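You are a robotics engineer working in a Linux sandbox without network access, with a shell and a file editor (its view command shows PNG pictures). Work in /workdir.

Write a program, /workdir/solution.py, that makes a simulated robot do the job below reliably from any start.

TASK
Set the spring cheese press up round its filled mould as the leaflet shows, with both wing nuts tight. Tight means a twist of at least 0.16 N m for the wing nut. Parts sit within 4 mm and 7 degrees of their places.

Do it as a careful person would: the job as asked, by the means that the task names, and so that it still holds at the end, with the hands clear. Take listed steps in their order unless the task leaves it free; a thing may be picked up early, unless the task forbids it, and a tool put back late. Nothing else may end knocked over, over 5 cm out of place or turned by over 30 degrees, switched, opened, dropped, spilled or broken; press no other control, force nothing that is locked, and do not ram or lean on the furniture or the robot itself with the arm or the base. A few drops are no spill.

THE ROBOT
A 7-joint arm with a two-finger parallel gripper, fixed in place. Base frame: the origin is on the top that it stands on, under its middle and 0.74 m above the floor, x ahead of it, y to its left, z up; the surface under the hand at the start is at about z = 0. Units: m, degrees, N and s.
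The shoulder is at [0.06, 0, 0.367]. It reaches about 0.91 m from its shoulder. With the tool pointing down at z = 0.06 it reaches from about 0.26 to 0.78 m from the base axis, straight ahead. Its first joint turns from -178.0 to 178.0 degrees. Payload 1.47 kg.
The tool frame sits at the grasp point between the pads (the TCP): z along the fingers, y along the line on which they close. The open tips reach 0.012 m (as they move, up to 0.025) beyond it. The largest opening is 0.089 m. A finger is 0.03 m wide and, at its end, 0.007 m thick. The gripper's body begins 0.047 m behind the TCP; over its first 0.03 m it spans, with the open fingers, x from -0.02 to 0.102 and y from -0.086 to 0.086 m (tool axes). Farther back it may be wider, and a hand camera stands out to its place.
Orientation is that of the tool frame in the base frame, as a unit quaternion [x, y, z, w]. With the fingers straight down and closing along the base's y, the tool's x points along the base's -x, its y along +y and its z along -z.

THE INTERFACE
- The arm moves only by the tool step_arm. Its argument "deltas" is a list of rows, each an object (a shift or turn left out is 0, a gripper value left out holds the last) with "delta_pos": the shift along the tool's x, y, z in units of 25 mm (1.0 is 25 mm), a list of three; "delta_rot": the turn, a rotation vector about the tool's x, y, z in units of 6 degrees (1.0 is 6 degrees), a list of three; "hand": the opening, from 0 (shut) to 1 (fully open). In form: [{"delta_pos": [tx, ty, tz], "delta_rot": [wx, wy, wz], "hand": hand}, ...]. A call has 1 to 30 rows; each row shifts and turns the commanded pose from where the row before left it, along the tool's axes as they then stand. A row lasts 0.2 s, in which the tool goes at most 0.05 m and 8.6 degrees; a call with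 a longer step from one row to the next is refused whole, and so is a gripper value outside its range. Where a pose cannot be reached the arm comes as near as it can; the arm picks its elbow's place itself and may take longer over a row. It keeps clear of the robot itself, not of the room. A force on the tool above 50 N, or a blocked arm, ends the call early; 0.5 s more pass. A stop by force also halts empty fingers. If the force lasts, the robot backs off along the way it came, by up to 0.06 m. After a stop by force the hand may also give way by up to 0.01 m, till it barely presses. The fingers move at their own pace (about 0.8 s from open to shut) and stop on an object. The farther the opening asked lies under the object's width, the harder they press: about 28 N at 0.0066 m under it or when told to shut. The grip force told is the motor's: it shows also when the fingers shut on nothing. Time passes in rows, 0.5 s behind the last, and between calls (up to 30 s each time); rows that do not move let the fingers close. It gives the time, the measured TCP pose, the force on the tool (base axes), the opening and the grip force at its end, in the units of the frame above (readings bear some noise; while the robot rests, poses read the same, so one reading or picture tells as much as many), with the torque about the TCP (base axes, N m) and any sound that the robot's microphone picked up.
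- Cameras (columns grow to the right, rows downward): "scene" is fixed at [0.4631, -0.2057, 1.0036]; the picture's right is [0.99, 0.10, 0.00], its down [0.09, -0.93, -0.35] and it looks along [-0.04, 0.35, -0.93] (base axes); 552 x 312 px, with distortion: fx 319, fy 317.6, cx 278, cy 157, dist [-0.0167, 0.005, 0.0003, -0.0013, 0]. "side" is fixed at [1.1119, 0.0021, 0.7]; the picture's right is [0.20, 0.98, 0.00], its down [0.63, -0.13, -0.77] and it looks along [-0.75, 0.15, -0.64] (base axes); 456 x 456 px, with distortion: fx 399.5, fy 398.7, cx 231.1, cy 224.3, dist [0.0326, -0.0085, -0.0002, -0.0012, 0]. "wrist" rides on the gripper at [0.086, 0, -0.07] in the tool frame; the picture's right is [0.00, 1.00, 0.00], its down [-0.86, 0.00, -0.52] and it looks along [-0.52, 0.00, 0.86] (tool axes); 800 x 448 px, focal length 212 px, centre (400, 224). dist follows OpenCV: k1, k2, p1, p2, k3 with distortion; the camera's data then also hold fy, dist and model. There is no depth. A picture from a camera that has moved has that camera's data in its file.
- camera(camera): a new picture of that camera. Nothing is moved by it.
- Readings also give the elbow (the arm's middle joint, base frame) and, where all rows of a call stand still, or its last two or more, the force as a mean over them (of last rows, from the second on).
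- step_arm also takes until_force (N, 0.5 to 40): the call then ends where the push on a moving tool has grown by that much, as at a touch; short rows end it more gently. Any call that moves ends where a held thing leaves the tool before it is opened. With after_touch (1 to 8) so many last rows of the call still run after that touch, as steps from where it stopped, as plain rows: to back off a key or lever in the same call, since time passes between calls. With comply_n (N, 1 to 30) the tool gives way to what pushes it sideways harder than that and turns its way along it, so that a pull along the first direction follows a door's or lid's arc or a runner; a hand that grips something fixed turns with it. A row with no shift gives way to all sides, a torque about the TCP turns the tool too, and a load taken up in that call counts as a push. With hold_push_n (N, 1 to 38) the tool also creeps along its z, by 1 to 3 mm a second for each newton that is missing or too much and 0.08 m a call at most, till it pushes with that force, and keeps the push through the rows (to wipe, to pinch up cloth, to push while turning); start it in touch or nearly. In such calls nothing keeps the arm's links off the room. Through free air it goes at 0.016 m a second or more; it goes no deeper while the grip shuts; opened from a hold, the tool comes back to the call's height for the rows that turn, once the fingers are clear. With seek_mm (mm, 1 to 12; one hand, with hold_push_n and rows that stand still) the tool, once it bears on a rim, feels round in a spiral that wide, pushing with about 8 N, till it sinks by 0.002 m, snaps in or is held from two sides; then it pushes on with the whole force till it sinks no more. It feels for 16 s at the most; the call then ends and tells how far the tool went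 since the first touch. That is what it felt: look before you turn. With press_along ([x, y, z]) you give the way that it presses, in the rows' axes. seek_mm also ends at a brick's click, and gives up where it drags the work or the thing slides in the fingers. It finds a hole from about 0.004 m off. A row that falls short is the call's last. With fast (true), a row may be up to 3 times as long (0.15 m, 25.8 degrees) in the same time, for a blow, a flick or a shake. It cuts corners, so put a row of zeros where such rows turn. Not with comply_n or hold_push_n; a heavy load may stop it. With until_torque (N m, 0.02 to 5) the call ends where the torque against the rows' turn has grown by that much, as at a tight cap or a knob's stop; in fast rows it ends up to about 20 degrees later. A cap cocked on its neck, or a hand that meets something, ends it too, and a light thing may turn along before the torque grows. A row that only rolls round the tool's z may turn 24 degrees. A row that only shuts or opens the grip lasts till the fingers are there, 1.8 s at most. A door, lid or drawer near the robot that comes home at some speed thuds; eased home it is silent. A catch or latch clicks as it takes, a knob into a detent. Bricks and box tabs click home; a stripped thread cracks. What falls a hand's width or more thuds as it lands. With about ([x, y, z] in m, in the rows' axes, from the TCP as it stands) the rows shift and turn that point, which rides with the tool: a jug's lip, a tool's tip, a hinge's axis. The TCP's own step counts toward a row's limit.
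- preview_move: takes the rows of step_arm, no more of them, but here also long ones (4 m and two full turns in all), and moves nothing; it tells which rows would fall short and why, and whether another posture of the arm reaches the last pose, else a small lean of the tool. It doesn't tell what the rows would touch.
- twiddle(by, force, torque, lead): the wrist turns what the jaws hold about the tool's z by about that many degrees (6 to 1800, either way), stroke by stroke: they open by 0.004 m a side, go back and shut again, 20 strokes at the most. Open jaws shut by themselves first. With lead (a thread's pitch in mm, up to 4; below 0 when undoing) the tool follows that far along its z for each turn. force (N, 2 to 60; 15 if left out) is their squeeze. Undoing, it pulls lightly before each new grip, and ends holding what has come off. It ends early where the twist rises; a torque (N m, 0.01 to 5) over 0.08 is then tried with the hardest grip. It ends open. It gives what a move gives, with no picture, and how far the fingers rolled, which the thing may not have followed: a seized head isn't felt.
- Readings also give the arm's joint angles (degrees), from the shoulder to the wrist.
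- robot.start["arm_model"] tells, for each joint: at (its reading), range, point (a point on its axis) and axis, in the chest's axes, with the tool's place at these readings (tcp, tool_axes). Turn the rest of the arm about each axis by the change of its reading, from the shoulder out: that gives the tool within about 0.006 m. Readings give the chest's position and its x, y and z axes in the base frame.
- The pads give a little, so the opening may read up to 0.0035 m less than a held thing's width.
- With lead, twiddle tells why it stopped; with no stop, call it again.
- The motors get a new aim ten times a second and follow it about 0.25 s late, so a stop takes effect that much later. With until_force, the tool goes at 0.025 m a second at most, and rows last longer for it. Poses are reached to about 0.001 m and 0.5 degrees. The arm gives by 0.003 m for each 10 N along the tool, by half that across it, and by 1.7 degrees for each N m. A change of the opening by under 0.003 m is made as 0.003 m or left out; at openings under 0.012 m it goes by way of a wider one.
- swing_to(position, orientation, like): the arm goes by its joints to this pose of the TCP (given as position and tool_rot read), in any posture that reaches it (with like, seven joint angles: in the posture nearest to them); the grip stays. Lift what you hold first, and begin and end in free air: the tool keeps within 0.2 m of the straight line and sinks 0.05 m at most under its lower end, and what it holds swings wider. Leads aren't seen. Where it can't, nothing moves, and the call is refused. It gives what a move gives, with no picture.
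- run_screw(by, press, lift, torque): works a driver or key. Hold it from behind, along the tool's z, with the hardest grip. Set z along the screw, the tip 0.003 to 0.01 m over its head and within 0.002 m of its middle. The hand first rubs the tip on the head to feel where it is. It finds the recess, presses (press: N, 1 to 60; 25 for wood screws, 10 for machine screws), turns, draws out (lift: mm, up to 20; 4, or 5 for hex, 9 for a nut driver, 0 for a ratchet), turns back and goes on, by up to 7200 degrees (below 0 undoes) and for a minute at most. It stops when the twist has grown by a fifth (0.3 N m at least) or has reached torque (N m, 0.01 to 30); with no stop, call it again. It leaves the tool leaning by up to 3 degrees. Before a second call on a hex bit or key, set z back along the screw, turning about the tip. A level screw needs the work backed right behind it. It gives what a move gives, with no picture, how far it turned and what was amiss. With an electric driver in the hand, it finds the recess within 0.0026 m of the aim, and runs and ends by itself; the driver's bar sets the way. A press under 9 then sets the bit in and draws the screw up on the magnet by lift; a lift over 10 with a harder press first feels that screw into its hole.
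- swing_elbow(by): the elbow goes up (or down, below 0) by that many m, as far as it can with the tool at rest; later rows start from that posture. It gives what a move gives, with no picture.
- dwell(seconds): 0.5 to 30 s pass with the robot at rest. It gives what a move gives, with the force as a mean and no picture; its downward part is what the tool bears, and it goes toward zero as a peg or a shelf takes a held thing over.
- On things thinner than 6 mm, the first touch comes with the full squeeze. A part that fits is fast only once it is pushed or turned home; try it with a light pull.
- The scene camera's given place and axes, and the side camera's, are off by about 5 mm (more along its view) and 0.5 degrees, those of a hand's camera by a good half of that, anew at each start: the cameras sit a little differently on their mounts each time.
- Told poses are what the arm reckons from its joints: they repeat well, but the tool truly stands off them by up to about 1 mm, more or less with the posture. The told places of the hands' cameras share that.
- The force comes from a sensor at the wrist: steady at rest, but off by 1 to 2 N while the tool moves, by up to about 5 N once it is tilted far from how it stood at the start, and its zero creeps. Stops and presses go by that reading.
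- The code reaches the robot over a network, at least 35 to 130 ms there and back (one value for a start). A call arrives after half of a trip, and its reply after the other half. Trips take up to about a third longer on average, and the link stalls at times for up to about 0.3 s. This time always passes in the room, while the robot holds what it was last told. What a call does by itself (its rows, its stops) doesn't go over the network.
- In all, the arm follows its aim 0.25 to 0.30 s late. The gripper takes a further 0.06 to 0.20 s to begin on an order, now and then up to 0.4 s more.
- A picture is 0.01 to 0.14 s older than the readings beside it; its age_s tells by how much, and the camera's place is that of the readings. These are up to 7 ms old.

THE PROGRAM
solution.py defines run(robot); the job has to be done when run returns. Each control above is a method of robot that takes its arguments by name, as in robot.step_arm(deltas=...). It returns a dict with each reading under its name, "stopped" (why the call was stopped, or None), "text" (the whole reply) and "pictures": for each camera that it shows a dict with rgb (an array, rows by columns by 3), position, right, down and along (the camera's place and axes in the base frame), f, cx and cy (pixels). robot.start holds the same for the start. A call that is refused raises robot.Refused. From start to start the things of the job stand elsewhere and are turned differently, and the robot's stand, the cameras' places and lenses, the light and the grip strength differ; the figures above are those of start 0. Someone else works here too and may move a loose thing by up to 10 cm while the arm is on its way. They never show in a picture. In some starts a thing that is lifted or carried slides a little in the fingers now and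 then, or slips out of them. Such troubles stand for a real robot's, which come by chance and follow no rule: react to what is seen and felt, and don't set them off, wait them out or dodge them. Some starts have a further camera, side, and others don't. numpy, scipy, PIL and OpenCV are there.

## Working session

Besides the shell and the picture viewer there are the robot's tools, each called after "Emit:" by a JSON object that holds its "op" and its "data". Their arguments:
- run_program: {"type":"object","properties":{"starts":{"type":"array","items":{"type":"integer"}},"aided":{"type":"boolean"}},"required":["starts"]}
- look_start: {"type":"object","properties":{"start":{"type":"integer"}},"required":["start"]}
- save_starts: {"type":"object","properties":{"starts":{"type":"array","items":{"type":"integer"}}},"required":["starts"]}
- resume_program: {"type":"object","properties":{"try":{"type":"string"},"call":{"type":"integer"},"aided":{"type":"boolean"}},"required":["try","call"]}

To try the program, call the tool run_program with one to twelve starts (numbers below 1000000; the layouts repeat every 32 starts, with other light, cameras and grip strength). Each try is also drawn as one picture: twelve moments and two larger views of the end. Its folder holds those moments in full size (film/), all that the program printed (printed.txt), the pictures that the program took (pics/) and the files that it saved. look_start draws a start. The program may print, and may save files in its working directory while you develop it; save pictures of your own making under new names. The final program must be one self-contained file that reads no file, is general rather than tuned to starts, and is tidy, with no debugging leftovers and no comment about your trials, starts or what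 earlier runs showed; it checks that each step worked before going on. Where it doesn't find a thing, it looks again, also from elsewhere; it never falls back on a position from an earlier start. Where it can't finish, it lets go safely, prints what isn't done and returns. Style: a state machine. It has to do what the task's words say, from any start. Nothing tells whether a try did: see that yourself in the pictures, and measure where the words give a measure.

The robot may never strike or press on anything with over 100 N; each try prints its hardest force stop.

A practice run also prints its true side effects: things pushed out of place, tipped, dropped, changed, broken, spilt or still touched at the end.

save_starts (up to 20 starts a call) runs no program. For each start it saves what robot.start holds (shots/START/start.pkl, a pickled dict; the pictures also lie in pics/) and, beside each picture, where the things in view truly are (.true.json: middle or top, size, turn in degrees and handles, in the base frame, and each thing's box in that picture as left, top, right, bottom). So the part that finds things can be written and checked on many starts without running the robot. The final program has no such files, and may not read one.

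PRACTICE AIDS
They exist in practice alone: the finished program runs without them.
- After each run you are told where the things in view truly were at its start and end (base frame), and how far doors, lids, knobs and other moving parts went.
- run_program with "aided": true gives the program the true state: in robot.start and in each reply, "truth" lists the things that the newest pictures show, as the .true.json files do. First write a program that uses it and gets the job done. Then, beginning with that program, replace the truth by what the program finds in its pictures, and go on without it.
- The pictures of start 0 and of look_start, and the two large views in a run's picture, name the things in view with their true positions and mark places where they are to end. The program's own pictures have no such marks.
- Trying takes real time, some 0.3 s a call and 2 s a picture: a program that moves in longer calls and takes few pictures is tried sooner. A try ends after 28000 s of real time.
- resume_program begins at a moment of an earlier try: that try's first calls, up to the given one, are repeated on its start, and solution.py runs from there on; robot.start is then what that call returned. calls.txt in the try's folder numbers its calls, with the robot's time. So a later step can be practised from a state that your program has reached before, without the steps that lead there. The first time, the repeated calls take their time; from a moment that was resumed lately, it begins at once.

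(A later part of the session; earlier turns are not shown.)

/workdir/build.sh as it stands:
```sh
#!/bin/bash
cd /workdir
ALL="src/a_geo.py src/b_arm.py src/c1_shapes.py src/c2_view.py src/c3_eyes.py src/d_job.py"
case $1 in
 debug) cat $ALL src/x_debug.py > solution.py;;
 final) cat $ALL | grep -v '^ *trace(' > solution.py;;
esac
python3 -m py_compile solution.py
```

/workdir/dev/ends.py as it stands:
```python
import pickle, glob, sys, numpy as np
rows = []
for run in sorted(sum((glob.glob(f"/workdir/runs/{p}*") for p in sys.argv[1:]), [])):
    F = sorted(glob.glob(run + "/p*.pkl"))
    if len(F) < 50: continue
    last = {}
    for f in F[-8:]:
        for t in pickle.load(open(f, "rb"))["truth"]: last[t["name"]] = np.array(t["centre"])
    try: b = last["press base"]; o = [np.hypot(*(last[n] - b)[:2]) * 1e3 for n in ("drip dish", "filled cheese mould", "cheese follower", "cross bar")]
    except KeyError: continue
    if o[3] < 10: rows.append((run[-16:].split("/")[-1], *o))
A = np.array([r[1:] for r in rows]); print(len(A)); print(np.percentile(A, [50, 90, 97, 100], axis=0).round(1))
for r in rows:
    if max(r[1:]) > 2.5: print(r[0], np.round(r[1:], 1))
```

Emit:
{"op": "run_program", "data": {"starts": [3022,3023,3024,3025,3026,3027,3028,3029,3030,3031], "aided": false}}

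```text
start 3022: the program ran to its end; ended at 850 s after 476 calls; force stops 0; side effects: none; picture: runs/065_start3022/film.png
truly, at the start (base frame, m): press base middle [0.33, 0.292, 0.096], turned 5.0 degrees; drip dish middle [0.094, 0.277, 0.01], turned -5.0 degrees; filled cheese mould middle [0.05, 0.397, 0.036], turned 91.0 degrees; cheese follower middle [0.532, 0.389, 0.022], turned -169.0 degrees; cross bar middle [0.338, 0.166, 0.009], turned 178.0 degrees; press spring middle [0.332, 0.417, 0.014], turned 33.0 degrees; thrust collar middle [0.279, 0.084, 0.005], turned -151.0 degrees; press spring middle [0.448, 0.406, 0.014], turned -165.0 degrees; thrust collar middle [0.574, 0.107, 0.005], turned -165.0 degrees; wing nut middle [0.69, 0.189, 0.008], turned -112.0 degrees; wing nut middle [0.521, 0.208, 0.008], turned 57.0 degrees; cheese press leaflet middle [0.355, 0.569, 0.133], turned 0.0 degrees
truly, at the end (base frame, m): press base middle [0.331, 0.291, 0.096], turned 6.0 degrees; drip dish middle [0.332, 0.291, 0.042], turned -91.0 degrees; filled cheese mould middle [0.331, 0.292, 0.071], turned 24.0 degrees; cheese follower middle [0.331, 0.292, 0.103], turned -119.0 degrees; cross bar middle [0.332, 0.292, 0.134], turned -175.0 degrees; press spring middle [0.418, 0.3, 0.157], turned 76.0 degrees; thrust collar middle [0.243, 0.283, 0.176], turned -69.0 degrees; press spring middle [0.243, 0.283, 0.157], turned -129.0 degrees; thrust collar middle [0.419, 0.3, 0.175], turned -54.0 degrees; wing nut middle [0.418, 0.3, 0.191], turned 105.0 degrees; wing nut middle [0.243, 0.283, 0.191], turned -72.0 degrees; cheese press leaflet middle [0.355, 0.569, 0.133], turned 0.0 degrees
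carry: the mould has slipped
The press is set up, and both wing nuts are tight.

start 3023: the program ran to its end; ended at 769 s after 449 calls; force stops 0; side effects: none; picture: runs/065_start3023/film.png
truly, at the start (base frame, m): press base middle [0.422, 0.352, 0.096], turned 0.0 degrees; drip dish middle [0.179, 0.167, 0.01], turned -14.0 degrees; filled cheese mould middle [0.214, 0.352, 0.036], turned 62.0 degrees; cheese follower middle [0.606, 0.239, 0.022], turned 78.0 degrees; cross bar middle [0.343, 0.142, 0.009], turned -99.0 degrees; press spring middle [0.586, 0.058, 0.014], turned 101.0 degrees; thrust collar middle [0.449, 0.211, 0.005], turned -71.0 degrees; press spring middle [0.483, 0.11, 0.014], turned 95.0 degrees; thrust collar middle [0.606, 0.131, 0.005], turned 170.0 degrees; wing nut middle [0.5, 0.155, 0.008], turned 164.0 degrees; wing nut middle [0.703, 0.171, 0.008], turned -44.0 degrees
truly, at the end (base frame, m): press base middle [0.422, 0.351, 0.096], turned 0.0 degrees; drip dish middle [0.422, 0.353, 0.042], turned -76.0 degrees; filled cheese mould middle [0.423, 0.354, 0.071], turned 47.0 degrees; cheese follower middle [0.422, 0.354, 0.103], turned 123.0 degrees; cross bar middle [0.422, 0.353, 0.134], turned 180.0 degrees; press spring middle [0.51, 0.352, 0.157], turned -162.0 degrees; thrust collar middle [0.333, 0.352, 0.175], turned -21.0 degrees; press spring middle [0.333, 0.352, 0.157], turned 114.0 degrees; thrust collar middle [0.51, 0.352, 0.175], turned -101.0 degrees; wing nut middle [0.51, 0.351, 0.191], turned -81.0 degrees; wing nut middle [0.334, 0.351, 0.191], turned -82.0 degrees; cheese press leaflet middle [0.435, 0.557, 0.133], turned -4.0 degrees
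The press is set up, and both wing nuts are tight.

start 3024: the program ran to its end; ended at 768 s after 450 calls; force stops 0; side effects: none; picture: runs/065_start3024/film.png
truly, at the start (base frame, m): press base middle [0.3, 0.23, 0.096], turned 0.0 degrees; drip dish middle [0.233, 0.032, 0.01], turned 88.0 degrees; filled cheese mould middle [0.059, 0.32, 0.036], turned 36.0 degrees; cheese follower middle [0.69, 0.184, 0.022], turned 10.0 degrees; cross bar middle [0.48, 0.22, 0.009], turned 98.0 degrees; press spring middle [0.416, -0.001, 0.014], turned -65.0 degrees; thrust collar middle [0.508, 0.038, 0.005], turned -106.0 degrees; press spring middle [0.319, -0.014, 0.014], turned 82.0 degrees; thrust collar middle [0.592, 0.326, 0.005], turned 160.0 degrees; wing nut middle [0.254, 0.36, 0.008], turned -48.0 degrees; wing nut middle [0.611, 0.055, 0.008], turned -102.0 degrees
truly, at the end (base frame, m): press base middle [0.3, 0.229, 0.096], turned 0.0 degrees; drip dish middle [0.3, 0.229, 0.042], turned 64.0 degrees; filled cheese mould middle [0.3, 0.23, 0.071], turned -54.0 degrees; cheese follower middle [0.301, 0.231, 0.103], turned 39.0 degrees; cross bar middle [0.3, 0.23, 0.134], turned 0.0 degrees; press spring middle [0.388, 0.23, 0.157], turned 25.0 degrees; thrust collar middle [0.388, 0.23, 0.176], turned -20.0 degrees; press spring middle [0.212, 0.23, 0.157], turned 173.0 degrees; thrust collar middle [0.212, 0.23, 0.175], turned -140.0 degrees; wing nut middle [0.212, 0.229, 0.191], turned -81.0 degrees; wing nut middle [0.388, 0.23, 0.191], turned -83.0 degrees; cheese press leaflet middle [0.338, 0.514, 0.133], turned 3.0 degrees
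The press is set up, and both wing nuts are tight.

start 3025: the program ran to its end; ended at 911 s after 504 calls; force stops 0; side effects: none; picture: runs/065_start3025/film.png
truly, at the start (base frame, m): press base middle [0.519, 0.301, 0.096], turned -4.0 degrees; drip dish middle [0.254, 0.17, 0.01], turned -35.0 degrees; filled cheese mould middle [0.192, 0.364, 0.036], turned -80.0 degrees; cheese follower middle [0.758, 0.301, 0.022], turned -167.0 degrees; cross bar middle [0.456, 0.148, 0.009], turned -2.0 degrees; press spring middle [0.637, 0.135, 0.014], turned 25.0 degrees; thrust collar middle [0.707, 0.201, 0.005], turned 108.0 degrees; press spring middle [0.859, 0.22, 0.014], turned -111.0 degrees; thrust collar middle [0.685, 0.113, 0.005], turned -103.0 degrees; wing nut middle [0.589, 0.058, 0.008], turned -58.0 degrees; wing nut middle [0.457, 0.045, 0.008], turned -169.0 degrees
truly, at the end (base frame, m): press base middle [0.52, 0.3, 0.096], turned -4.0 degrees; drip dish middle [0.519, 0.299, 0.042], turned -108.0 degrees; filled cheese mould middle [0.52, 0.3, 0.071], turned -157.0 degrees; cheese follower middle [0.52, 0.299, 0.103], turned -111.0 degrees; cross bar middle [0.52, 0.301, 0.134], turned -4.0 degrees; press spring middle [0.608, 0.294, 0.157], turned 108.0 degrees; thrust collar middle [0.608, 0.293, 0.175], turned 179.0 degrees; press spring middle [0.432, 0.306, 0.157], turned -27.0 degrees; thrust collar middle [0.432, 0.306, 0.175], turned -31.0 degrees; wing nut middle [0.432, 0.307, 0.191], turned 94.0 degrees; wing nut middle [0.607, 0.294, 0.191], turned -94.0 degrees; cheese press leaflet middle [0.542, 0.522, 0.133], turned -1.0 degrees
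approach: the drip dish is not where it was
pick: the drip dish has slipped
carry: the mould has slipped
The press is set up, and both wing nuts are tight.

start 3026: the program ran to its end; ended at 926 s after 502 calls; force stops 0; side effects: none; picture: runs/065_start3026/film.png
truly, at the start (base frame, m): press base middle [0.45, 0.13, 0.096], turned 0.0 degrees; drip dish middle [0.228, 0.049, 0.01], turned 9.0 degrees; filled cheese mould middle [0.153, 0.295, 0.036], turned -34.0 degrees; cheese follower middle [0.74, 0.155, 0.022], turned -27.0 degrees; cross bar middle [0.401, -0.099, 0.009], turned 66.0 degrees; press spring middle [0.598, 0.158, 0.014], turned 145.0 degrees; thrust collar middle [0.493, 0.0, 0.005], turned -127.0 degrees; press spring middle [0.616, 0.11, 0.014], turned -47.0 degrees; thrust collar middle [0.625, 0.23, 0.005], turned -76.0 degrees; wing nut middle [0.771, 0.03, 0.008], turned -59.0 degrees; wing nut middle [0.55, -0.078, 0.008], turned -138.0 degrees
truly, at the end (base frame, m): press base middle [0.447, 0.128, 0.096], turned -1.0 degrees; drip dish middle [0.448, 0.127, 0.042], turned 53.0 degrees; filled cheese mould middle [0.448, 0.128, 0.071], turned -140.0 degrees; cheese follower middle [0.448, 0.128, 0.103], turned 17.0 degrees; cross bar middle [0.448, 0.128, 0.134], turned -1.0 degrees; press spring middle [0.359, 0.13, 0.157], turned 51.0 degrees; thrust collar middle [0.535, 0.126, 0.176], turned 111.0 degrees; press spring middle [0.535, 0.126, 0.157], turned 111.0 degrees; thrust collar middle [0.359, 0.13, 0.175], turned -93.0 degrees; wing nut middle [0.535, 0.126, 0.191], turned -81.0 degrees; wing nut middle [0.359, 0.13, 0.191], turned 89.0 degrees; cheese press leaflet middle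 [0.461, 0.372, 0.133], turned 0.0 degrees
carry: the spring has slipped
approach: the collar is not where it was
The press is set up, and both wing nuts are tight.

start 3027: the program ran to its end; ended at 1124 s after 589 calls; force stops 0; side effects: none; picture: runs/065_start3027/film.png
truly, at the start (base frame, m): press base middle [0.262, 0.43, 0.096], turned 65.0 degrees; drip dish middle [0.203, 0.155, 0.01], turned 51.0 degrees; filled cheese mould middle [0.074, 0.32, 0.036], turned -8.0 degrees; cheese follower middle [0.409, 0.699, 0.022], turned -29.0 degrees; cross bar middle [0.437, 0.197, 0.009], turned -38.0 degrees; press spring middle [0.631, 0.337, 0.014], turned 92.0 degrees; thrust collar middle [0.639, 0.39, 0.005], turned 91.0 degrees; press spring middle [0.336, 0.59, 0.014], turned -76.0 degrees; thrust collar middle [0.461, 0.301, 0.005], turned -167.0 degrees; wing nut middle [0.557, 0.603, 0.008], turned 146.0 degrees; wing nut middle [0.506, 0.241, 0.008], turned -83.0 degrees; cheese press leaflet middle [0.121, 0.643, 0.133], turned 45.0 degrees
truly, at the end (base frame, m): press base middle [0.262, 0.429, 0.096], turned 65.0 degrees; drip dish middle [0.262, 0.429, 0.042], turned 54.0 degrees; filled cheese mould middle [0.262, 0.428, 0.071], turned -126.0 degrees; cheese follower middle [0.262, 0.429, 0.103], turned -113.0 degrees; cross bar middle [0.263, 0.429, 0.134], turned 65.0 degrees; press spring middle [0.299, 0.508, 0.157], turned -180.0 degrees; thrust collar middle [0.299, 0.509, 0.175], turned -130.0 degrees; press spring middle [0.225, 0.348, 0.157], turned 30.0 degrees; thrust collar middle [0.225, 0.349, 0.175], turned 170.0 degrees; wing nut middle [0.225, 0.349, 0.191], turned -20.0 degrees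; wing nut middle [0.3, 0.508, 0.191], turned 162.0 degrees; cheese press leaflet middle [0.121, 0.643, 0.133], turned 45.0 degrees
carry: the follower has slipped
approach: the wing nut is not where it was
pick: the wing nut has slipped
stand_up: the held thing left the tool; the commanded pose is now the measured one
The press is set up, and both wing nuts are tight.

start 3028: the program ran to its end; ended at 840 s after 455 calls; force stops 0; side effects: none; picture: runs/065_start3028/film.png
truly, at the start (base frame, m): press base middle [0.427, -0.039, 0.096], turned -45.0 degrees; drip dish middle [0.2, 0.126, 0.01], turned -42.0 degrees; filled cheese mould middle [0.314, 0.185, 0.036], turned -145.0 degrees; cheese follower middle [0.716, -0.145, 0.022], turned -44.0 degrees; cross bar middle [0.193, -0.159, 0.009], turned 25.0 degrees; press spring middle [0.618, -0.025, 0.014], turned -21.0 degrees; thrust collar middle [0.532, -0.254, 0.005], turned 65.0 degrees; press spring middle [0.553, 0.059, 0.014], turned 45.0 degrees; thrust collar middle [0.577, -0.12, 0.005], turned -146.0 degrees; wing nut middle [0.439, -0.274, 0.008], turned 81.0 degrees; wing nut middle [0.262, -0.26, 0.008], turned 127.0 degrees; cheese press leaflet middle [0.589, 0.205, 0.133], turned -46.0 degrees
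truly, at the end (base frame, m): press base middle [0.427, -0.04, 0.096], turned -44.0 degrees; drip dish middle [0.428, -0.039, 0.042], turned 34.0 degrees; filled cheese mould middle [0.428, -0.039, 0.071], turned 171.0 degrees; cheese follower middle [0.428, -0.039, 0.103], turned -13.0 degrees; cross bar middle [0.428, -0.04, 0.134], turned -44.0 degrees; press spring middle [0.491, -0.101, 0.157], turned 69.0 degrees; thrust collar middle [0.364, 0.022, 0.175], turned 113.0 degrees; press spring middle [0.364, 0.022, 0.157], turned -159.0 degrees; thrust collar middle [0.491, -0.101, 0.176], turned -40.0 degrees; wing nut middle [0.364, 0.022, 0.191], turned -127.0 degrees; wing nut middle [0.49, -0.101, 0.191], turned 54.0 degrees; cheese press leaflet middle [0.589, 0.205, 0.133], turned -46.0 degrees
carry: there is no clear way for the arm
The press is set up, and both wing nuts are tight.

start 3029: the program ran to its end; ended at 840 s after 483 calls; force stops 0; side effects: none; picture: runs/065_start3029/film.png
truly, at the start (base frame, m): press base middle [0.254, -0.302, 0.096], turned 107.0 degrees; drip dish middle [0.255, -0.032, 0.01], turned -113.0 degrees; filled cheese mould middle [0.446, 0.003, 0.036], turned 116.0 degrees; cheese follower middle [0.39, -0.516, 0.022], turned -102.0 degrees; cross bar middle [0.056, -0.402, 0.009], turned 81.0 degrees; press spring middle [0.123, -0.529, 0.014], turned 65.0 degrees; thrust collar middle [0.419, -0.602, 0.005], turned 56.0 degrees; press spring middle [0.2, -0.484, 0.014], turned 145.0 degrees; thrust collar middle [0.044, -0.558, 0.005], turned -154.0 degrees; wing nut middle [0.259, -0.509, 0.008], turned 56.0 degrees; wing nut middle [0.413, -0.349, 0.008], turned 70.0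 degrees; cheese press leaflet middle [0.562, -0.299, 0.133], turned -88.0 degrees
truly, at the end (base frame, m): press base middle [0.253, -0.302, 0.096], turned 107.0 degrees; drip dish middle [0.252, -0.302, 0.042], turned 172.0 degrees; filled cheese mould middle [0.253, -0.301, 0.071], turned 87.0 degrees; cheese follower middle [0.254, -0.302, 0.103], turned -41.0 degrees; cross bar middle [0.253, -0.301, 0.134], turned 107.0 degrees; press spring middle [0.278, -0.387, 0.157], turned 85.0 degrees; thrust collar middle [0.278, -0.386, 0.175], turned 148.0 degrees; press spring middle [0.227, -0.218, 0.157], turned 164.0 degrees; thrust collar middle [0.227, -0.218, 0.175], turned 30.0 degrees; wing nut middle [0.227, -0.218, 0.191], turned 26.0 degrees; wing nut middle [0.278, -0.386, 0.191], turned 26.0 degrees; cheese press leaflet middle [0.562, -0.299, 0.133], turned -88.0 degrees
The press is set up, and both wing nuts are tight.

start 3030: the program ran to its end; ended at 984 s after 563 calls; force stops 0; side effects: none; picture: runs/065_start3030/film.png
truly, at the start (base frame, m): press base middle [0.32, -0.413, 0.096], turned -84.0 degrees; drip dish middle [0.156, -0.196, 0.01], turned -70.0 degrees; filled cheese mould middle [0.367, -0.156, 0.036], turned 21.0 degrees; cheese follower middle [0.162, -0.585, 0.022], turned -138.0 degrees; cross bar middle [0.167, -0.393, 0.009], turned -95.0 degrees; press spring middle [0.044, -0.385, 0.014], turned -130.0 degrees; thrust collar middle [0.301, -0.589, 0.005], turned -169.0 degrees; press spring middle [0.059, -0.433, 0.014], turned -176.0 degrees; thrust collar middle [0.255, -0.642, 0.005], turned 119.0 degrees; wing nut middle [0.353, -0.65, 0.008], turned -145.0 degrees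; wing nut middle [0.295, -0.719, 0.008], turned 85.0 degrees
truly, at the end (base frame, m): press base middle [0.32, -0.413, 0.096], turned -84.0 degrees; drip dish middle [0.321, -0.413, 0.042], turned -4.0 degrees; filled cheese mould middle [0.32, -0.412, 0.071], turned -78.0 degrees; cheese follower middle [0.319, -0.412, 0.103], turned -136.0 degrees; cross bar middle [0.32, -0.414, 0.134], turned -84.0 degrees; press spring middle [0.309, -0.325, 0.157], turned -34.0 degrees; thrust collar middle [0.329, -0.5, 0.175], turned -106.0 degrees; press spring middle [0.328, -0.501, 0.157], turned -80.0 degrees; thrust collar middle [0.31, -0.326, 0.175], turned -160.0 degrees; wing nut middle [0.31, -0.325, 0.191], turned 22.0 degrees; wing nut middle [0.329, -0.5, 0.191], turned 22.0 degrees; cheese press leaflet middle [0.575, -0.37, 0.133], turned -90.0 degrees
stand_up: the held thing left the tool; the commanded pose is now the measured one
approach: there is no clear way for the arm
approach: there is no clear way for the arm
The press is set up, and both wing nuts are tight.

start 3031: the program ran to its end; ended at 809 s after 435 calls; force stops 0; side effects: none; picture: runs/065_start3031/film.png
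truly, at the start (base frame, m): press base middle [0.544, 0.245, 0.096], turned 5.0 degrees; drip dish middle [0.337, 0.11, 0.01], turned -23.0 degrees; filled cheese mould middle [0.268, 0.315, 0.036], turned 132.0 degrees; cheese follower middle [0.755, 0.253, 0.022], turned 113.0 degrees; cross bar middle [0.533, 0.105, 0.009], turned 2.0 degrees; press spring middle [0.756, 0.093, 0.014], turned -98.0 degrees; thrust collar middle [0.57, 0.365, 0.005], turned -82.0 degrees; press spring middle [0.693, 0.121, 0.014], turned -76.0 degrees; thrust collar middle [0.695, 0.061, 0.005], turned -71.0 degrees; wing nut middle [0.584, 0.003, 0.008], turned -163.0 degrees; wing nut middle [0.511, 0.019, 0.008], turned -65.0 degrees; cheese press leaflet middle [0.56, 0.505, 0.133], turned -3.0 degrees
truly, at the end (base frame, m): press base middle [0.544, 0.245, 0.096], turned 5.0 degrees; drip dish middle [0.545, 0.245, 0.042], turned 27.0 degrees; filled cheese mould middle [0.544, 0.246, 0.071], turned 137.0 degrees; cheese follower middle [0.544, 0.247, 0.103], turned 73.0 degrees; cross bar middle [0.545, 0.247, 0.134], turned 5.0 degrees; press spring middle [0.632, 0.253, 0.157], turned -18.0 degrees; thrust collar middle [0.632, 0.253, 0.175], turned -122.0 degrees; press spring middle [0.457, 0.238, 0.157], turned 26.0 degrees; thrust collar middle [0.457, 0.238, 0.175], turned 25.0 degrees; wing nut middle [0.457, 0.238, 0.191], turned 104.0 degrees; wing nut middle [0.632, 0.253, 0.191], turned -78.0 degrees; cheese press leaflet middle [0.56, 0.505, 0.133], turned -3.0 degrees
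The press is set up, and both wing nuts are tight.
```

```bash
cd /workdir; grep -c "no clear way" runs/*/printed.txt | grep -v ":0"; for r in 063_start3007 064_start3020 065_start3028 065_start3030; do echo $r; grep -n -B6 -A8 "dwell" runs/$r/calls.txt | awk '{printf "%s %s %s | ", $1, $2, $4} END {print ""}' | cut -c1-1500; done; python3 dev/ends.py 063 064 065 | tail -8
```

```text
runs/016_start12/printed.txt:8
runs/016_start21/printed.txt:8
runs/016_start5/printed.txt:8
runs/019_start0/printed.txt:8
runs/020_start9/printed.txt:8
runs/021_start19/printed.txt:8
runs/022_start20/printed.txt:3
runs/030_start148/printed.txt:1
runs/051_start2058/printed.txt:2
runs/058_start372/printed.txt:1
runs/060_start381/printed.txt:15
runs/063_start3007/printed.txt:1
runs/064_start3020/printed.txt:1
runs/065_start3028/printed.txt:1
runs/065_start3030/printed.txt:2
063_start3007
51-51 110.2 step_arm | 52-52 110.2 camera | 53-53 112.7 step_arm | 54-54 113.8 step_arm | 55-55 115.0 step_arm | 56-56 117.2 step_arm | 57:57 118.2 dwell | 58-58 119.1 step_arm | 59-59 119.9 step_arm | 60-60 121.2 step_arm | 61-61 121.2 camera | 62-62 122.9 swing_to | 63-63 124.6 swing_to | 64-64 124.7 camera | 65-65 126.2 swing_to | --   | 123-123 238.8 step_arm | 124-124 238.9 camera | 125-125 240.9 step_arm | 126-126 242.1 step_arm | 127-127 243.1 step_arm | 128-128 245.1 step_arm | 129:129 246.2 dwell | 130-130 247.2 step_arm | 131-131 248.1 step_arm | 132-132 249.7 step_arm | 133-133 249.8 camera | 134-134 251.1 swing_to | 135-135 251.2 camera | 136-136 253.8 swing_to | 137-137 253.9 camera | --   | 250-250 453.7 camera | 251-251 456.4 step_arm | 252-252 457.7 step_arm | 253-253 458.7 step_arm | 254-254 460.8 step_arm | 255-255 462.1 swing_to | 256:256 463.2 dwell | 257-257 464.0 step_arm | 258-258 464.9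 step_arm | 259-259 466.5 step_arm | 260-260 466.6 camera | 261-261 468.7 swing_to | 262-262 468.8 camera | 263-263 471.0 swing_to | 264-264 471.1 camera | --   | 277-277 511.0 camera | 278-278 514.6 step_arm | 279-279 514.6 camera | 280-280 516.5 step_arm | 281-281 517.8 step_arm | 282-282 518.8 step_arm | 283:283 520.6 dwell | 284-284 524.0 step_arm | 285-285 524.9 step_arm | 286-286 526.5 swing_to | 287-287 528.1 swing_to | 288-288 529.7 swing_to | 289-289 531.3 swing_to | 290-290 534.9 step_arm | 291-291 538.4 step_arm | --   | 307-307 580.5 step_arm | 308-308 582.3 s
064_start3020
148-148 258.2 swing_to | 149-149 259.9 swing_to | 150-150 261.5 swing_to | 151-151 261.6 camera | 152-152 265.2 step_arm | 153-153 265.3 camera | 154:154 267.7 dwell | 155-155 271.1 step_arm | 156-156 271.9 step_arm | 157-157 273.4 step_arm | 158-158 273.4 camera | 159:159 275.0 dwell | 160-160 275.8 step_arm | 161-161 276.7 step_arm | 162-162 277.5 step_arm | 163-163 277.6 camera | 164-164 279.7 swing_to | 165-165 281.2 swing_to | 166-166 282.8 swing_to | 167-167 284.2 swing_to | --   | 468-468 861.5 step_arm | 469-469 862.3 step_arm | 470-470 863.1 step_arm | 471-471 864.0 step_arm | 472-472 865.4 step_arm | 473-473 866.4 step_arm | 474:474 867.5 dwell | 475-475 868.3 step_arm | 476-476 869.2 step_arm | 477-477 870.2 step_arm | 
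065_start3028
32-32 80.4 step_arm | 33-33 80.5 camera | 34-34 82.5 step_arm | 35-35 84.1 step_arm | 36-36 85.2 step_arm | 37-37 86.1 step_arm | 38:38 88.4 dwell | 39-39 91.8 step_arm | 40-40 92.8 step_arm | 41-41 95.0 step_arm | 42-42 96.3 swing_to | 43-43 98.3 swing_to | 44-44 100.0 swing_to | 45-45 101.5 swing_to | 46-46 103.0 swing_to | --   | 445-445 831.0 step_arm | 446-446 831.9 step_arm | 447-447 832.8 step_arm | 448-448 833.7 step_arm | 449-449 835.2 step_arm | 450-450 836.3 step_arm | 451:451 837.4 dwell | 452-452 838.3 step_arm | 453-453 839.2 step_arm | 454-454 840.3 step_arm | 
065_start3030
237-237 378.5 step_arm | 238-238 379.7 step_arm | 239-239 380.6 step_arm | 240-240 383.1 step_arm | 241-241 384.6 swing_to | 242-242 386.3 swing_to | 243:243 387.3 dwell | 244-244 388.9 step_arm | 245-245 389.7 step_arm | 246-246 391.0 step_arm | 247-247 391.1 camera | 248-248 392.4 swing_to | 249-249 393.7 swing_to | 250-250 393.8 camera | 251-251 396.3 swing_to | --   | 254-254 398.6 camera | 255-255 399.9 swing_to | 256-256 400.0 camera | 257-257 402.2 swing_to | 258-258 402.2 camera | 259-259 427.7 step_arm | 260:260 429.0 dwell | 261-261 429.7 step_arm | 262-262 430.5 step_arm | 263-263 431.7 step_arm | 264-264 431.7 camera | 265-265 433.5 swing_to | 266-266 433.5 camera | 267-267 436.1 swing_to | 268-268 436.1 camera | --   | 313-313 524.4 step_arm | 314-314 527.1 step_arm | 315-315 528.9 step_arm | 316-316 529.8 step_arm | 317-317 529.9 camera | 318-318 530.8 step_arm | 319:319 532.0 dwell | 320-320 532.8 step_arm | 321-321 533.6 step_arm | 322-322 534.8 step_arm | 323-323 534.8 camera | 324-324 538.0 swing_to | 325-325 538.0 camera | 326-326 540.0 swing_to | 327-327 540.0 camera | --   | 554-554 975.7 step_arm | 555-555 976.4 step_arm | 556-556 977.2 step_arm | 557-557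 977.9 step_arm | 558-558 979.5 step_arm | 559-559 980.5 step_arm | 560:560 981.5 dwell | 561-561 982.3 step_arm | 562-562 983.0 step_arm | 563-563 984.1 step_arm | 
0Traceback (most recent call last):
  File "/workdir/dev/ends.py", line 12, in <module>
    A = np.array([r[1:] for r in rows]); print(len(A)); print(np.percentile(A, [50, 90, 97, 100], axis=0).round(1))
                                                              ~~~~~~~~~~~~~^^^^^^^^^^^^^^^^^^^^^^^^^^^^^^
    return _quantile_unchecked(
        a, q, axis, out, overwrite_input, method, keepdims, weights)
    return _ureduce(a,
                    func=_quantile_ureduce_func,
    ...<5 lines>...
                    overwrite_input=overwrite_input,
                    method=method)
    r = func(a, **kwargs)
    result = _quantile(arr,
                       quantiles=q,
    ...<2 lines>...
                       out=out,
                       weights=wgt)
    slices_having_nans = np.isnan(arr[-1, ...])
                                  ~~~^^^^^^^^^
IndexError: index -1 is out of bounds for axis 0 with size 0
```

```bash
cd /workdir; cmp solution.py dev/final_v3.py && echo same; ./build.sh debug
```

```text
same
```

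Emit:
{"op": "run_program", "data": {"starts": [404,406,415,428,413,436,438,447,445,405,407,410], "aided": true}}

```text
start 404: the program ran to its end; ended at 982 s after 535 calls; force stops 0; side effects: none; picture: runs/066_start404/film.png
truly, at the start (base frame, m): press base middle [0.427, -0.039, 0.096], turned -45.0 degrees; drip dish middle [0.2, 0.126, 0.01], turned -42.0 degrees; filled cheese mould middle [0.314, 0.185, 0.036], turned -145.0 degrees; cheese follower middle [0.716, -0.145, 0.022], turned -44.0 degrees; cross bar middle [0.193, -0.159, 0.009], turned 25.0 degrees; press spring middle [0.618, -0.025, 0.014], turned -21.0 degrees; thrust collar middle [0.532, -0.254, 0.005], turned 65.0 degrees; press spring middle [0.553, 0.059, 0.014], turned 45.0 degrees; thrust collar middle [0.577, -0.12, 0.005], turned -146.0 degrees; wing nut middle [0.439, -0.274, 0.008], turned 81.0 degrees; wing nut middle [0.262, -0.259, 0.008], turned 127.0 degrees
truly, at the end (base frame, m): press base middle [0.427, -0.039, 0.096], turned -44.0 degrees; drip dish middle [0.428, -0.039, 0.042], turned 34.0 degrees; filled cheese mould middle [0.427, -0.039, 0.071], turned 111.0 degrees; cheese follower middle [0.428, -0.04, 0.103], turned -28.0 degrees; cross bar middle [0.428, -0.039, 0.134], turned 136.0 degrees; press spring middle [0.49, -0.1, 0.157], turned -21.0 degrees; thrust collar middle [0.365, 0.022, 0.175], turned 113.0 degrees; press spring middle [0.364, 0.021, 0.157], turned 66.0 degrees; thrust collar middle [0.491, -0.101, 0.176], turned -101.0 degrees; wing nut middle [0.364, 0.022, 0.191], turned -127.0 degrees; wing nut middle [0.49, -0.101, 0.191], turned 56.0 degrees; cheese press leaflet middle [0.589, 0.205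, 0.133], turned -46.0 degrees
approach: there is no clear way for the arm
approach: the arm finds no way there
carry: there is no room to fit the spring
carry: there is no room to fit the spring
The press is set up, and both wing nuts are tight.

start 406: the program ran to its end; ended at 810 s after 462 calls; force stops 0; side effects: none; picture: runs/066_start406/film.png
truly, at the start (base frame, m): press base middle [0.32, -0.413, 0.096], turned -84.0 degrees; drip dish middle [0.156, -0.196, 0.01], turned -70.0 degrees; filled cheese mould middle [0.367, -0.156, 0.036], turned 21.0 degrees; cheese follower middle [0.162, -0.585, 0.022], turned -138.0 degrees; cross bar middle [0.167, -0.393, 0.009], turned -95.0 degrees; press spring middle [0.044, -0.385, 0.014], turned -130.0 degrees; thrust collar middle [0.301, -0.589, 0.005], turned -169.0 degrees; press spring middle [0.059, -0.433, 0.014], turned -176.0 degrees; thrust collar middle [0.255, -0.642, 0.005], turned 119.0 degrees; wing nut middle [0.353, -0.65, 0.008], turned -145.0 degrees; wing nut middle [0.295, -0.719, 0.008], turned 85.0 degrees
truly, at the end (base frame, m): press base middle [0.319, -0.413, 0.096], turned -84.0 degrees; drip dish middle [0.32, -0.413, 0.042], turned -4.0 degrees; filled cheese mould middle [0.319, -0.412, 0.071], turned -94.0 degrees; cheese follower middle [0.319, -0.412, 0.103], turned -136.0 degrees; cross bar middle [0.32, -0.414, 0.134], turned -84.0 degrees; press spring middle [0.328, -0.501, 0.157], turned -33.0 degrees; thrust collar middle [0.328, -0.501, 0.175], turned -107.0 degrees; press spring middle [0.31, -0.325, 0.157], turned -68.0 degrees; thrust collar middle [0.31, -0.326, 0.176], turned -159.0 degrees; wing nut middle [0.31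, -0.325, 0.191], turned -173.0 degrees; wing nut middle [0.329, -0.5, 0.191], turned -160.0 degrees; cheese press leaflet middle [0.575, -0.37, 0.133], turned -90.0 degrees
The press is set up, and both wing nuts are tight.

start 415: the program ran to its end; ended at 781 s after 447 calls; force stops 0; side effects: none; picture: runs/066_start415/film.png
truly, at the start (base frame, m): press base middle [0.497, 0.156, 0.096], turned -131.0 degrees; drip dish middle [0.619, 0.389, 0.01], turned -164.0 degrees; filled cheese mould middle [0.722, 0.299, 0.036], turned -135.0 degrees; cheese follower middle [0.192, 0.065, 0.022], turned -58.0 degrees; cross bar middle [0.427, 0.271, 0.009], turned -133.0 degrees; press spring middle [0.407, 0.36, 0.014], turned 179.0 degrees; thrust collar middle [0.566, 0.037, 0.005], turned 11.0 degrees; press spring middle [0.326, 0.104, 0.014], turned 33.0 degrees; thrust collar middle [0.375, 0.046, 0.005], turned 86.0 degrees; wing nut middle [0.322, -0.053, 0.008], turned -22.0 degrees; wing nut middle [0.403, -0.095, 0.008], turned 18.0 degrees
truly, at the end (base frame, m): press base middle [0.497, 0.155, 0.096], turned -131.0 degrees; drip dish middle [0.497, 0.156, 0.042], turned 155.0 degrees; filled cheese mould middle [0.496, 0.154, 0.071], turned -71.0 degrees; cheese follower middle [0.497, 0.155, 0.103], turned -129.0 degrees; cross bar middle [0.498, 0.155, 0.134], turned -131.0 degrees; press spring middle [0.556, 0.221, 0.157], turned 136.0 degrees; thrust collar middle [0.439, 0.09, 0.175], turned -46.0 degrees; press spring middle [0.438, 0.089, 0.157], turned -55.0 degrees; thrust collar middle [0.556, 0.221, 0.175], turned 134.0 degrees; wing nut middle [0.439, 0.089, 0.191], turned 146.0 degrees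; wing nut middle [0.555, 0.221, 0.191], turned 145.0 degrees; cheese press leaflet middle [0.679, -0.059, 0.133], turned -134.0 degrees
The press is set up, and both wing nuts are tight.

start 428: the program ran to its end; ended at 601 s after 222 calls; force stops 0; side effects: none; picture: runs/066_start428/film.png
truly, at the start (base frame, m): press base middle [0.207, 0.487, 0.096], turned 72.0 degrees; drip dish middle [0.095, 0.72, 0.01], turned -92.0 degrees; filled cheese mould middle [0.267, 0.738, 0.036], turned 149.0 degrees; cheese follower middle [0.135, 0.278, 0.022], turned 116.0 degrees; cross bar middle [0.066, 0.531, 0.009], turned -88.0 degrees; press spring middle [-0.118, 0.301, 0.014], turned 47.0 degrees; thrust collar middle [0.285, 0.19, 0.005], turned 11.0 degrees; press spring middle [-0.013, 0.393, 0.014], turned 32.0 degrees; thrust collar middle [0.264, 0.275, 0.005], turned 152.0 degrees; wing nut middle [-0.04, 0.451, 0.008], turned 155.0 degrees; wing nut middle [0.0, 0.598, 0.008], turned -142.0 degrees; cheese press leaflet middle [0.448, 0.557, 0.133], turned -90.0 degrees
truly, at the end (base frame, m): press base middle [0.207, 0.487, 0.096], turned 72.0 degrees; drip dish middle [0.207, 0.487, 0.042], turned -51.0 degrees; filled cheese mould middle [0.291, 0.821, 0.036], turned 150.0 degrees; cheese follower middle [0.135, 0.278, 0.022], turned 116.0 degrees; cross bar middle [0.066, 0.531, 0.009], turned -88.0 degrees; press spring middle [-0.118, 0.301, 0.014], turned 47.0 degrees; thrust collar middle [0.285, 0.19, 0.005], turned 11.0 degrees; press spring middle [-0.013, 0.393, 0.014], turned 32.0 degrees; thrust collar middle [0.264, 0.275, 0.005], turned 152.0 degrees; wing nut middle [-0.04, 0.451, 0.008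], turned 155.0 degrees; wing nut middle [0.0, 0.598, 0.008], turned -142.0 degrees; enamel whey jug middle [0.478, -0.091, 0.075], turned 110.0 degrees
approach: the mould is not where it was
plan: there is no room to take the mould
plan: there is no room to take the mould
plan: there is no room to take the mould
plan: there is no room to take the mould
plan: there is no room to take the mould
plan: there is no room to take the mould
plan: there is no room to take the mould
plan: the mould cannot be taken the right way
plan: there is no room to take the mould
plan: there is no room to take the mould
plan: there is no room to take the mould
Not done: mould not fitted, follower not fitted, cross bar not fitted, spring not fitted, spring not fitted, collar not fitted, collar not fitted, wing nut not fitted, wing nut not fitted, wing nut not tight, wing nut not tight

start 413: the program ran to its end; ended at 800 s after 463 calls; force stops 0; side effects: none; picture: runs/066_start413/film.png
truly, at the start (base frame, m): press base middle [0.559, 0.125, 0.096], turned 142.0 degrees; drip dish middle [0.612, 0.407, 0.01], turned -165.0 degrees; filled cheese mould middle [0.764, 0.224, 0.036], turned -178.0 degrees; cheese follower middle [0.204, 0.011, 0.022], turned 127.0 degrees; cross bar middle [0.347, 0.296, 0.009], turned -135.0 degrees; press spring middle [0.359, 0.146, 0.014], turned 15.0 degrees; thrust collar middle [0.586, 0.287, 0.005], turned 141.0 degrees; press spring middle [0.438, -0.026, 0.014], turned 171.0 degrees; thrust collar middle [0.412, 0.024, 0.005], turned -113.0 degrees; wing nut middle [0.49, -0.089, 0.008], turned 1.0 degrees; wing nut middle [0.561, -0.174, 0.008], turned -180.0 degrees
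truly, at the end (base frame, m): press base middle [0.559, 0.125, 0.096], turned 142.0 degrees; drip dish middle [0.558, 0.124, 0.042], turned 173.0 degrees; filled cheese mould middle [0.558, 0.125, 0.071], turned 175.0 degrees; cheese follower middle [0.559, 0.125, 0.103], turned 180.0 degrees; cross bar middle [0.558, 0.125, 0.134], turned 142.0 degrees; press spring middle [0.489, 0.178, 0.157], turned 26.0 degrees; thrust collar middle [0.49, 0.178, 0.175], turned -166.0 degrees; press spring middle [0.628, 0.072, 0.157], turned -104.0 degrees; thrust collar middle [0.629, 0.07, 0.175], turned -60.0 degrees; wing nut middle [0.489, 0.178, 0.191], turned 62.0 degrees; wing nut middle [0.629, 0.071, 0.191], turned 57.0 degrees; cheese press leaflet middle [0.768, -0.021, 0.133], turned -134.0 degrees
The press is set up, and both wing nuts are tight.

start 436: the program ran to its end; ended at 903 s after 508 calls; force stops 0; side effects: none; picture: runs/066_start436/film.png
truly, at the start (base frame, m): press base middle [0.427, -0.039, 0.096], turned -45.0 degrees; drip dish middle [0.2, 0.126, 0.01], turned -42.0 degrees; filled cheese mould middle [0.314, 0.185, 0.036], turned -145.0 degrees; cheese follower middle [0.716, -0.145, 0.022], turned -44.0 degrees; cross bar middle [0.193, -0.159, 0.009], turned 25.0 degrees; press spring middle [0.618, -0.025, 0.014], turned -21.0 degrees; thrust collar middle [0.532, -0.254, 0.005], turned 65.0 degrees; press spring middle [0.553, 0.059, 0.014], turned 45.0 degrees; thrust collar middle [0.577, -0.12, 0.005], turned -146.0 degrees; wing nut middle [0.439, -0.274, 0.008], turned 81.0 degrees; wing nut middle [0.262, -0.259, 0.008], turned 127.0 degrees; cheese press leaflet middle [0.589, 0.205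, 0.133], turned -46.0 degrees
truly, at the end (base frame, m): press base middle [0.427, -0.039, 0.096], turned -44.0 degrees; drip dish middle [0.428, -0.039, 0.042], turned 34.0 degrees; filled cheese mould middle [0.427, -0.039, 0.071], turned 171.0 degrees; cheese follower middle [0.426, -0.04, 0.103], turned -43.0 degrees; cross bar middle [0.427, -0.039, 0.134], turned 136.0 degrees; press spring middle [0.49, -0.101, 0.157], turned 69.0 degrees; thrust collar middle [0.364, 0.023, 0.175], turned 113.0 degrees; press spring middle [0.364, 0.022, 0.157], turned -156.0 degrees; thrust collar middle [0.489, -0.101, 0.176], turned -41.0 degrees; wing nut middle [0.364, 0.022, 0.191], turned -126.0 degrees; wing nut middle [0.489, -0.101, 0.191], turned 57.0 degrees; cheese press leaflet middle [0.589, 0.205, 0.133], turned -46.0 degrees
approach: the arm finds no way there
approach: the arm finds no way there
The press is set up, and both wing nuts are tight.

start 438: the program ran to its end; ended at 824 s after 468 calls; force stops 0; side effects: none; picture: runs/066_start438/film.png
truly, at the start (base frame, m): press base middle [0.32, -0.413, 0.096], turned -84.0 degrees; drip dish middle [0.156, -0.196, 0.01], turned -70.0 degrees; filled cheese mould middle [0.367, -0.157, 0.036], turned 21.0 degrees; cheese follower middle [0.162, -0.585, 0.022], turned -138.0 degrees; cross bar middle [0.167, -0.393, 0.009], turned -95.0 degrees; press spring middle [0.044, -0.386, 0.014], turned -130.0 degrees; thrust collar middle [0.3, -0.589, 0.005], turned -169.0 degrees; press spring middle [0.059, -0.433, 0.014], turned -176.0 degrees; thrust collar middle [0.255, -0.642, 0.005], turned 119.0 degrees; wing nut middle [0.353, -0.65, 0.008], turned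 -145.0 degrees; wing nut middle [0.294, -0.719, 0.008], turned 85.0 degrees; cheese press leaflet middle [0.574, -0.371, 0.133], turned -90.0 degrees
truly, at the end (base frame, m): press base middle [0.319, -0.413, 0.096], turned -84.0 degrees; drip dish middle [0.32, -0.413, 0.042], turned -4.0 degrees; filled cheese mould middle [0.319, -0.412, 0.071], turned -93.0 degrees; cheese follower middle [0.32, -0.412, 0.103], turned -132.0 degrees; cross bar middle [0.32, -0.413, 0.134], turned -84.0 degrees; press spring middle [0.31, -0.325, 0.157], turned -33.0 degrees; thrust collar middle [0.328, -0.5, 0.175], turned -106.0 degrees; press spring middle [0.328, -0.5, 0.157], turned -80.0 degrees; thrust collar middle [0.31, -0.325, 0.175], turned -160.0 degrees; wing nut middle [0.329, -0.5, 0.191], turned -166.0 degrees; wing nut middle [0.31, -0.325, 0.191], turned -164.0 degrees; cheese press leaflet middle [0.574, -0.371, 0.133], turned -90.0 degrees
The press is set up, and both wing nuts are tight.

start 447: the program ran to its end; ended at 851 s after 481 calls; force stops 0; side effects: none; picture: runs/066_start447/film.png
truly, at the start (base frame, m): press base middle [0.497, 0.156, 0.096], turned -131.0 degrees; drip dish middle [0.619, 0.389, 0.01], turned -164.0 degrees; filled cheese mould middle [0.722, 0.299, 0.036], turned -135.0 degrees; cheese follower middle [0.192, 0.065, 0.022], turned -58.0 degrees; cross bar middle [0.427, 0.271, 0.009], turned -133.0 degrees; press spring middle [0.407, 0.36, 0.014], turned 179.0 degrees; thrust collar middle [0.566, 0.037, 0.005], turned 11.0 degrees; press spring middle [0.326, 0.104, 0.014], turned 33.0 degrees; thrust collar middle [0.375, 0.046, 0.005], turned 86.0 degrees; wing nut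 middle [0.322, -0.053, 0.008], turned -22.0 degrees; wing nut middle [0.403, -0.095, 0.008], turned 18.0 degrees; cheese press leaflet middle [0.679, -0.059, 0.133], turned -134.0 degrees; enamel whey jug middle [0.273, -0.473, 0.075], turned 65.0 degrees
truly, at the end (base frame, m): press base middle [0.497, 0.155, 0.096], turned -131.0 degrees; drip dish middle [0.497, 0.156, 0.042], turned 157.0 degrees; filled cheese mould middle [0.498, 0.155, 0.071], turned -173.0 degrees; cheese follower middle [0.498, 0.156, 0.103], turned -129.0 degrees; cross bar middle [0.498, 0.155, 0.134], turned -131.0 degrees; press spring middle [0.44, 0.089, 0.157], turned 138.0 degrees; thrust collar middle [0.44, 0.09, 0.175], turned -46.0 degrees; press spring middle [0.556, 0.221, 0.157], turned -37.0 degrees; thrust collar middle [0.555, 0.222, 0.175], turned 135.0 degrees; wing nut middle [0.555, 0.221, 0.191], turned 146.0 degrees; wing nut middle [0.439, 0.089, 0.191], turned 147.0 degrees; cheese press leaflet middle [0.679, -0.059, 0.133], turned -134.0 degrees
carry: the held thing left the tool; the commanded pose is now the measured one
The press is set up, and both wing nuts are tight.

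start 445: the program ran to its end; ended at 778 s after 455 calls; force stops 0; side effects: none; picture: runs/066_start445/film.png
truly, at the start (base frame, m): press base middle [0.559, 0.125, 0.096], turned 142.0 degrees; drip dish middle [0.612, 0.407, 0.01], turned -165.0 degrees; filled cheese mould middle [0.764, 0.224, 0.036], turned -178.0 degrees; cheese follower middle [0.204, 0.011, 0.022], turned 127.0 degrees; cross bar middle [0.347, 0.296, 0.009], turned -135.0 degrees; press spring middle [0.359, 0.146, 0.014], turned 15.0 degrees; thrust collar middle [0.586, 0.287, 0.005], turned 141.0 degrees; press spring middle [0.438, -0.026, 0.014], turned 171.0 degrees; thrust collar middle [0.412, 0.024, 0.005], turned -113.0 degrees; wing nut middle [0.49, -0.089, 0.008], turned 1.0 degrees; wing nut middle [0.561, -0.174, 0.008], turned -180.0 degrees
truly, at the end (base frame, m): press base middle [0.559, 0.125, 0.096], turned 142.0 degrees; drip dish middle [0.559, 0.125, 0.042], turned 173.0 degrees; filled cheese mould middle [0.56, 0.126, 0.071], turned 175.0 degrees; cheese follower middle [0.56, 0.126, 0.103], turned 180.0 degrees; cross bar middle [0.559, 0.126, 0.134], turned 142.0 degrees; press spring middle [0.628, 0.071, 0.157], turned 30.0 degrees; thrust collar middle [0.629, 0.071, 0.175], turned -166.0 degrees; press spring middle [0.489, 0.178, 0.157], turned -151.0 degrees; thrust collar middle [0.489, 0.179, 0.176], turned -60.0 degrees; wing nut middle [0.489, 0.179, 0.191], turned 58.0 degrees; wing nut middle [0.629, 0.071, 0.191], turned -121.0 degrees; cheese press leaflet middle [0.768, -0.022, 0.133], turned -134.0 degrees
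The press is set up, and both wing nuts are tight.

start 405: the program ran to its end; ended at 855 s after 470 calls; force stops 0; side effects: none; picture: runs/066_start405/film.png
truly, at the start (base frame, m): press base middle [0.254, -0.302, 0.096], turned 107.0 degrees; drip dish middle [0.255, -0.032, 0.01], turned -113.0 degrees; filled cheese mould middle [0.446, 0.003, 0.036], turned 116.0 degrees; cheese follower middle [0.39, -0.516, 0.022], turned -102.0 degrees; cross bar middle [0.056, -0.402, 0.009], turned 81.0 degrees; press spring middle [0.123, -0.529, 0.014], turned 65.0 degrees; thrust collar middle [0.419, -0.602, 0.005], turned 56.0 degrees; press spring middle [0.2, -0.484, 0.014], turned 145.0 degrees; thrust collar middle [0.044, -0.558, 0.005], turned -154.0 degrees; wing nut middle [0.259, -0.509, 0.008], turned 56.0 degrees; wing nut middle [0.413, -0.349, 0.008], turned 70.0 degrees; cheese press leaflet middle [0.562, -0.299, 0.133], turned -88.0 degrees
truly, at the end (base frame, m): press base middle [0.252, -0.297, 0.096], turned 105.0 degrees; drip dish middle [0.252, -0.298, 0.042], turned 154.0 degrees; filled cheese mould middle [0.253, -0.297, 0.071], turned 85.0 degrees; cheese follower middle [0.253, -0.298, 0.103], turned -58.0 degrees; cross bar middle [0.252, -0.298, 0.134], turned 104.0 degrees; press spring middle [0.274, -0.383, 0.157], turned 81.0 degrees; thrust collar middle [0.274, -0.383, 0.175], turned 127.0 degrees; press spring middle [0.23, -0.212, 0.157], turned 160.0 degrees; thrust collar middle [0.229, -0.212, 0.175], turned 27.0 degrees; wing nut middle [0.23, -0.212, 0.191], turned 23.0 degrees; wing nut middle [0.274, -0.383, 0.191], turned -159.0 degrees; cheese press leaflet middle [0.562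, -0.299, 0.133], turned -88.0 degrees
stand_up: the wing nut is not where it was
The press is set up, and both wing nuts are tight.

start 407: the program ran to its end; ended at 750 s after 425 calls; force stops 0; side effects: none; picture: runs/066_start407/film.png
truly, at the start (base frame, m): press base middle [0.544, 0.245, 0.096], turned 5.0 degrees; drip dish middle [0.337, 0.11, 0.01], turned -23.0 degrees; filled cheese mould middle [0.268, 0.315, 0.036], turned 132.0 degrees; cheese follower middle [0.755, 0.253, 0.022], turned 113.0 degrees; cross bar middle [0.533, 0.105, 0.009], turned 2.0 degrees; press spring middle [0.756, 0.093, 0.014], turned -98.0 degrees; thrust collar middle [0.57, 0.365, 0.005], turned -82.0 degrees; press spring middle [0.693, 0.121, 0.014], turned -76.0 degrees; thrust collar middle [0.695, 0.061, 0.005], turned -71.0 degrees; wing nut middle [0.584, 0.003, 0.008], turned -163.0 degrees; wing nut middle [0.511, 0.019, 0.008], turned -65.0 degrees; cheese press leaflet middle [0.56, 0.505, 0.133], turned -3.0 degrees; tin whey basin middle [0.01, 0.523, 0.031], turned -90.0 degrees
truly, at the end (base frame, m): press base middle [0.544, 0.245, 0.096], turned 5.0 degrees; drip dish middle [0.544, 0.246, 0.042], turned 27.0 degrees; filled cheese mould middle [0.544, 0.246, 0.071], turned 137.0 degrees; cheese follower middle [0.543, 0.246, 0.103], turned 73.0 degrees; cross bar middle [0.544, 0.245, 0.134], turned 4.0 degrees; press spring middle [0.632, 0.253, 0.157], turned -18.0 degrees; thrust collar middle [0.632, 0.252, 0.175], turned -121.0 degrees; press spring middle [0.457, 0.238, 0.157], turned 3.0 degrees; thrust collar middle [0.457, 0.238, 0.175], turned 28.0 degrees; wing nut middle [0.457, 0.238,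 0.191], turned 105.0 degrees; wing nut middle [0.632, 0.252, 0.191], turned -74.0 degrees; cheese press leaflet middle [0.56, 0.505, 0.133], turned -3.0 degrees
The press is set up, and both wing nuts are tight.

start 410: the program ran to its end; ended at 761 s after 433 calls; force stops 0; side effects: none; picture: runs/066_start410/film.png
truly, at the start (base frame, m): press base middle [0.402, -0.139, 0.096], turned -46.0 degrees; drip dish middle [0.187, -0.192, 0.01], turned -37.0 degrees; filled cheese mould middle [0.276, 0.075, 0.036], turned 143.0 degrees; cheese follower middle [0.623, -0.383, 0.022], turned -147.0 degrees; cross bar middle [0.271, -0.295, 0.009], turned -115.0 degrees; press spring middle [0.513, -0.075, 0.014], turned 121.0 degrees; thrust collar middle [0.497, -0.286, 0.005], turned -140.0 degrees; press spring middle [0.33, -0.364, 0.014], turned 104.0 degrees; thrust collar middle [0.701, -0.337, 0.005], turned -8.0 degrees; wing nut middle [0.566, -0.295, 0.008], turned 119.0 degrees; wing nut middle [0.65, -0.179, 0.008], turned 26.0 degrees; cheese press leaflet middle [0.595, 0.073, 0.133], turned -44.0 degrees
truly, at the end (base frame, m): press base middle [0.402, -0.139, 0.096], turned -46.0 degrees; drip dish middle [0.402, -0.139, 0.042], turned -24.0 degrees; filled cheese mould middle [0.402, -0.138, 0.071], turned 52.0 degrees; cheese follower middle [0.403, -0.137, 0.103], turned -118.0 degrees; cross bar middle [0.402, -0.138, 0.134], turned -46.0 degrees; press spring middle [0.464, -0.202, 0.157], turned 158.0 degrees; thrust collar middle [0.464, -0.203, 0.176], turned -80.0 degrees; press spring middle [0.341, -0.076, 0.157], turned 156.0 degrees; thrust collar middle [0.342, -0.075, 0.175], turned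 -114.0 degrees; wing nut middle [0.463, -0.202, 0.191], turned 54.0 degrees; wing nut middle [0.341, -0.075, 0.191], turned -126.0 degrees; cheese press leaflet middle [0.595, 0.073, 0.133], turned -44.0 degrees
The press is set up, and both wing nuts are tight.
```

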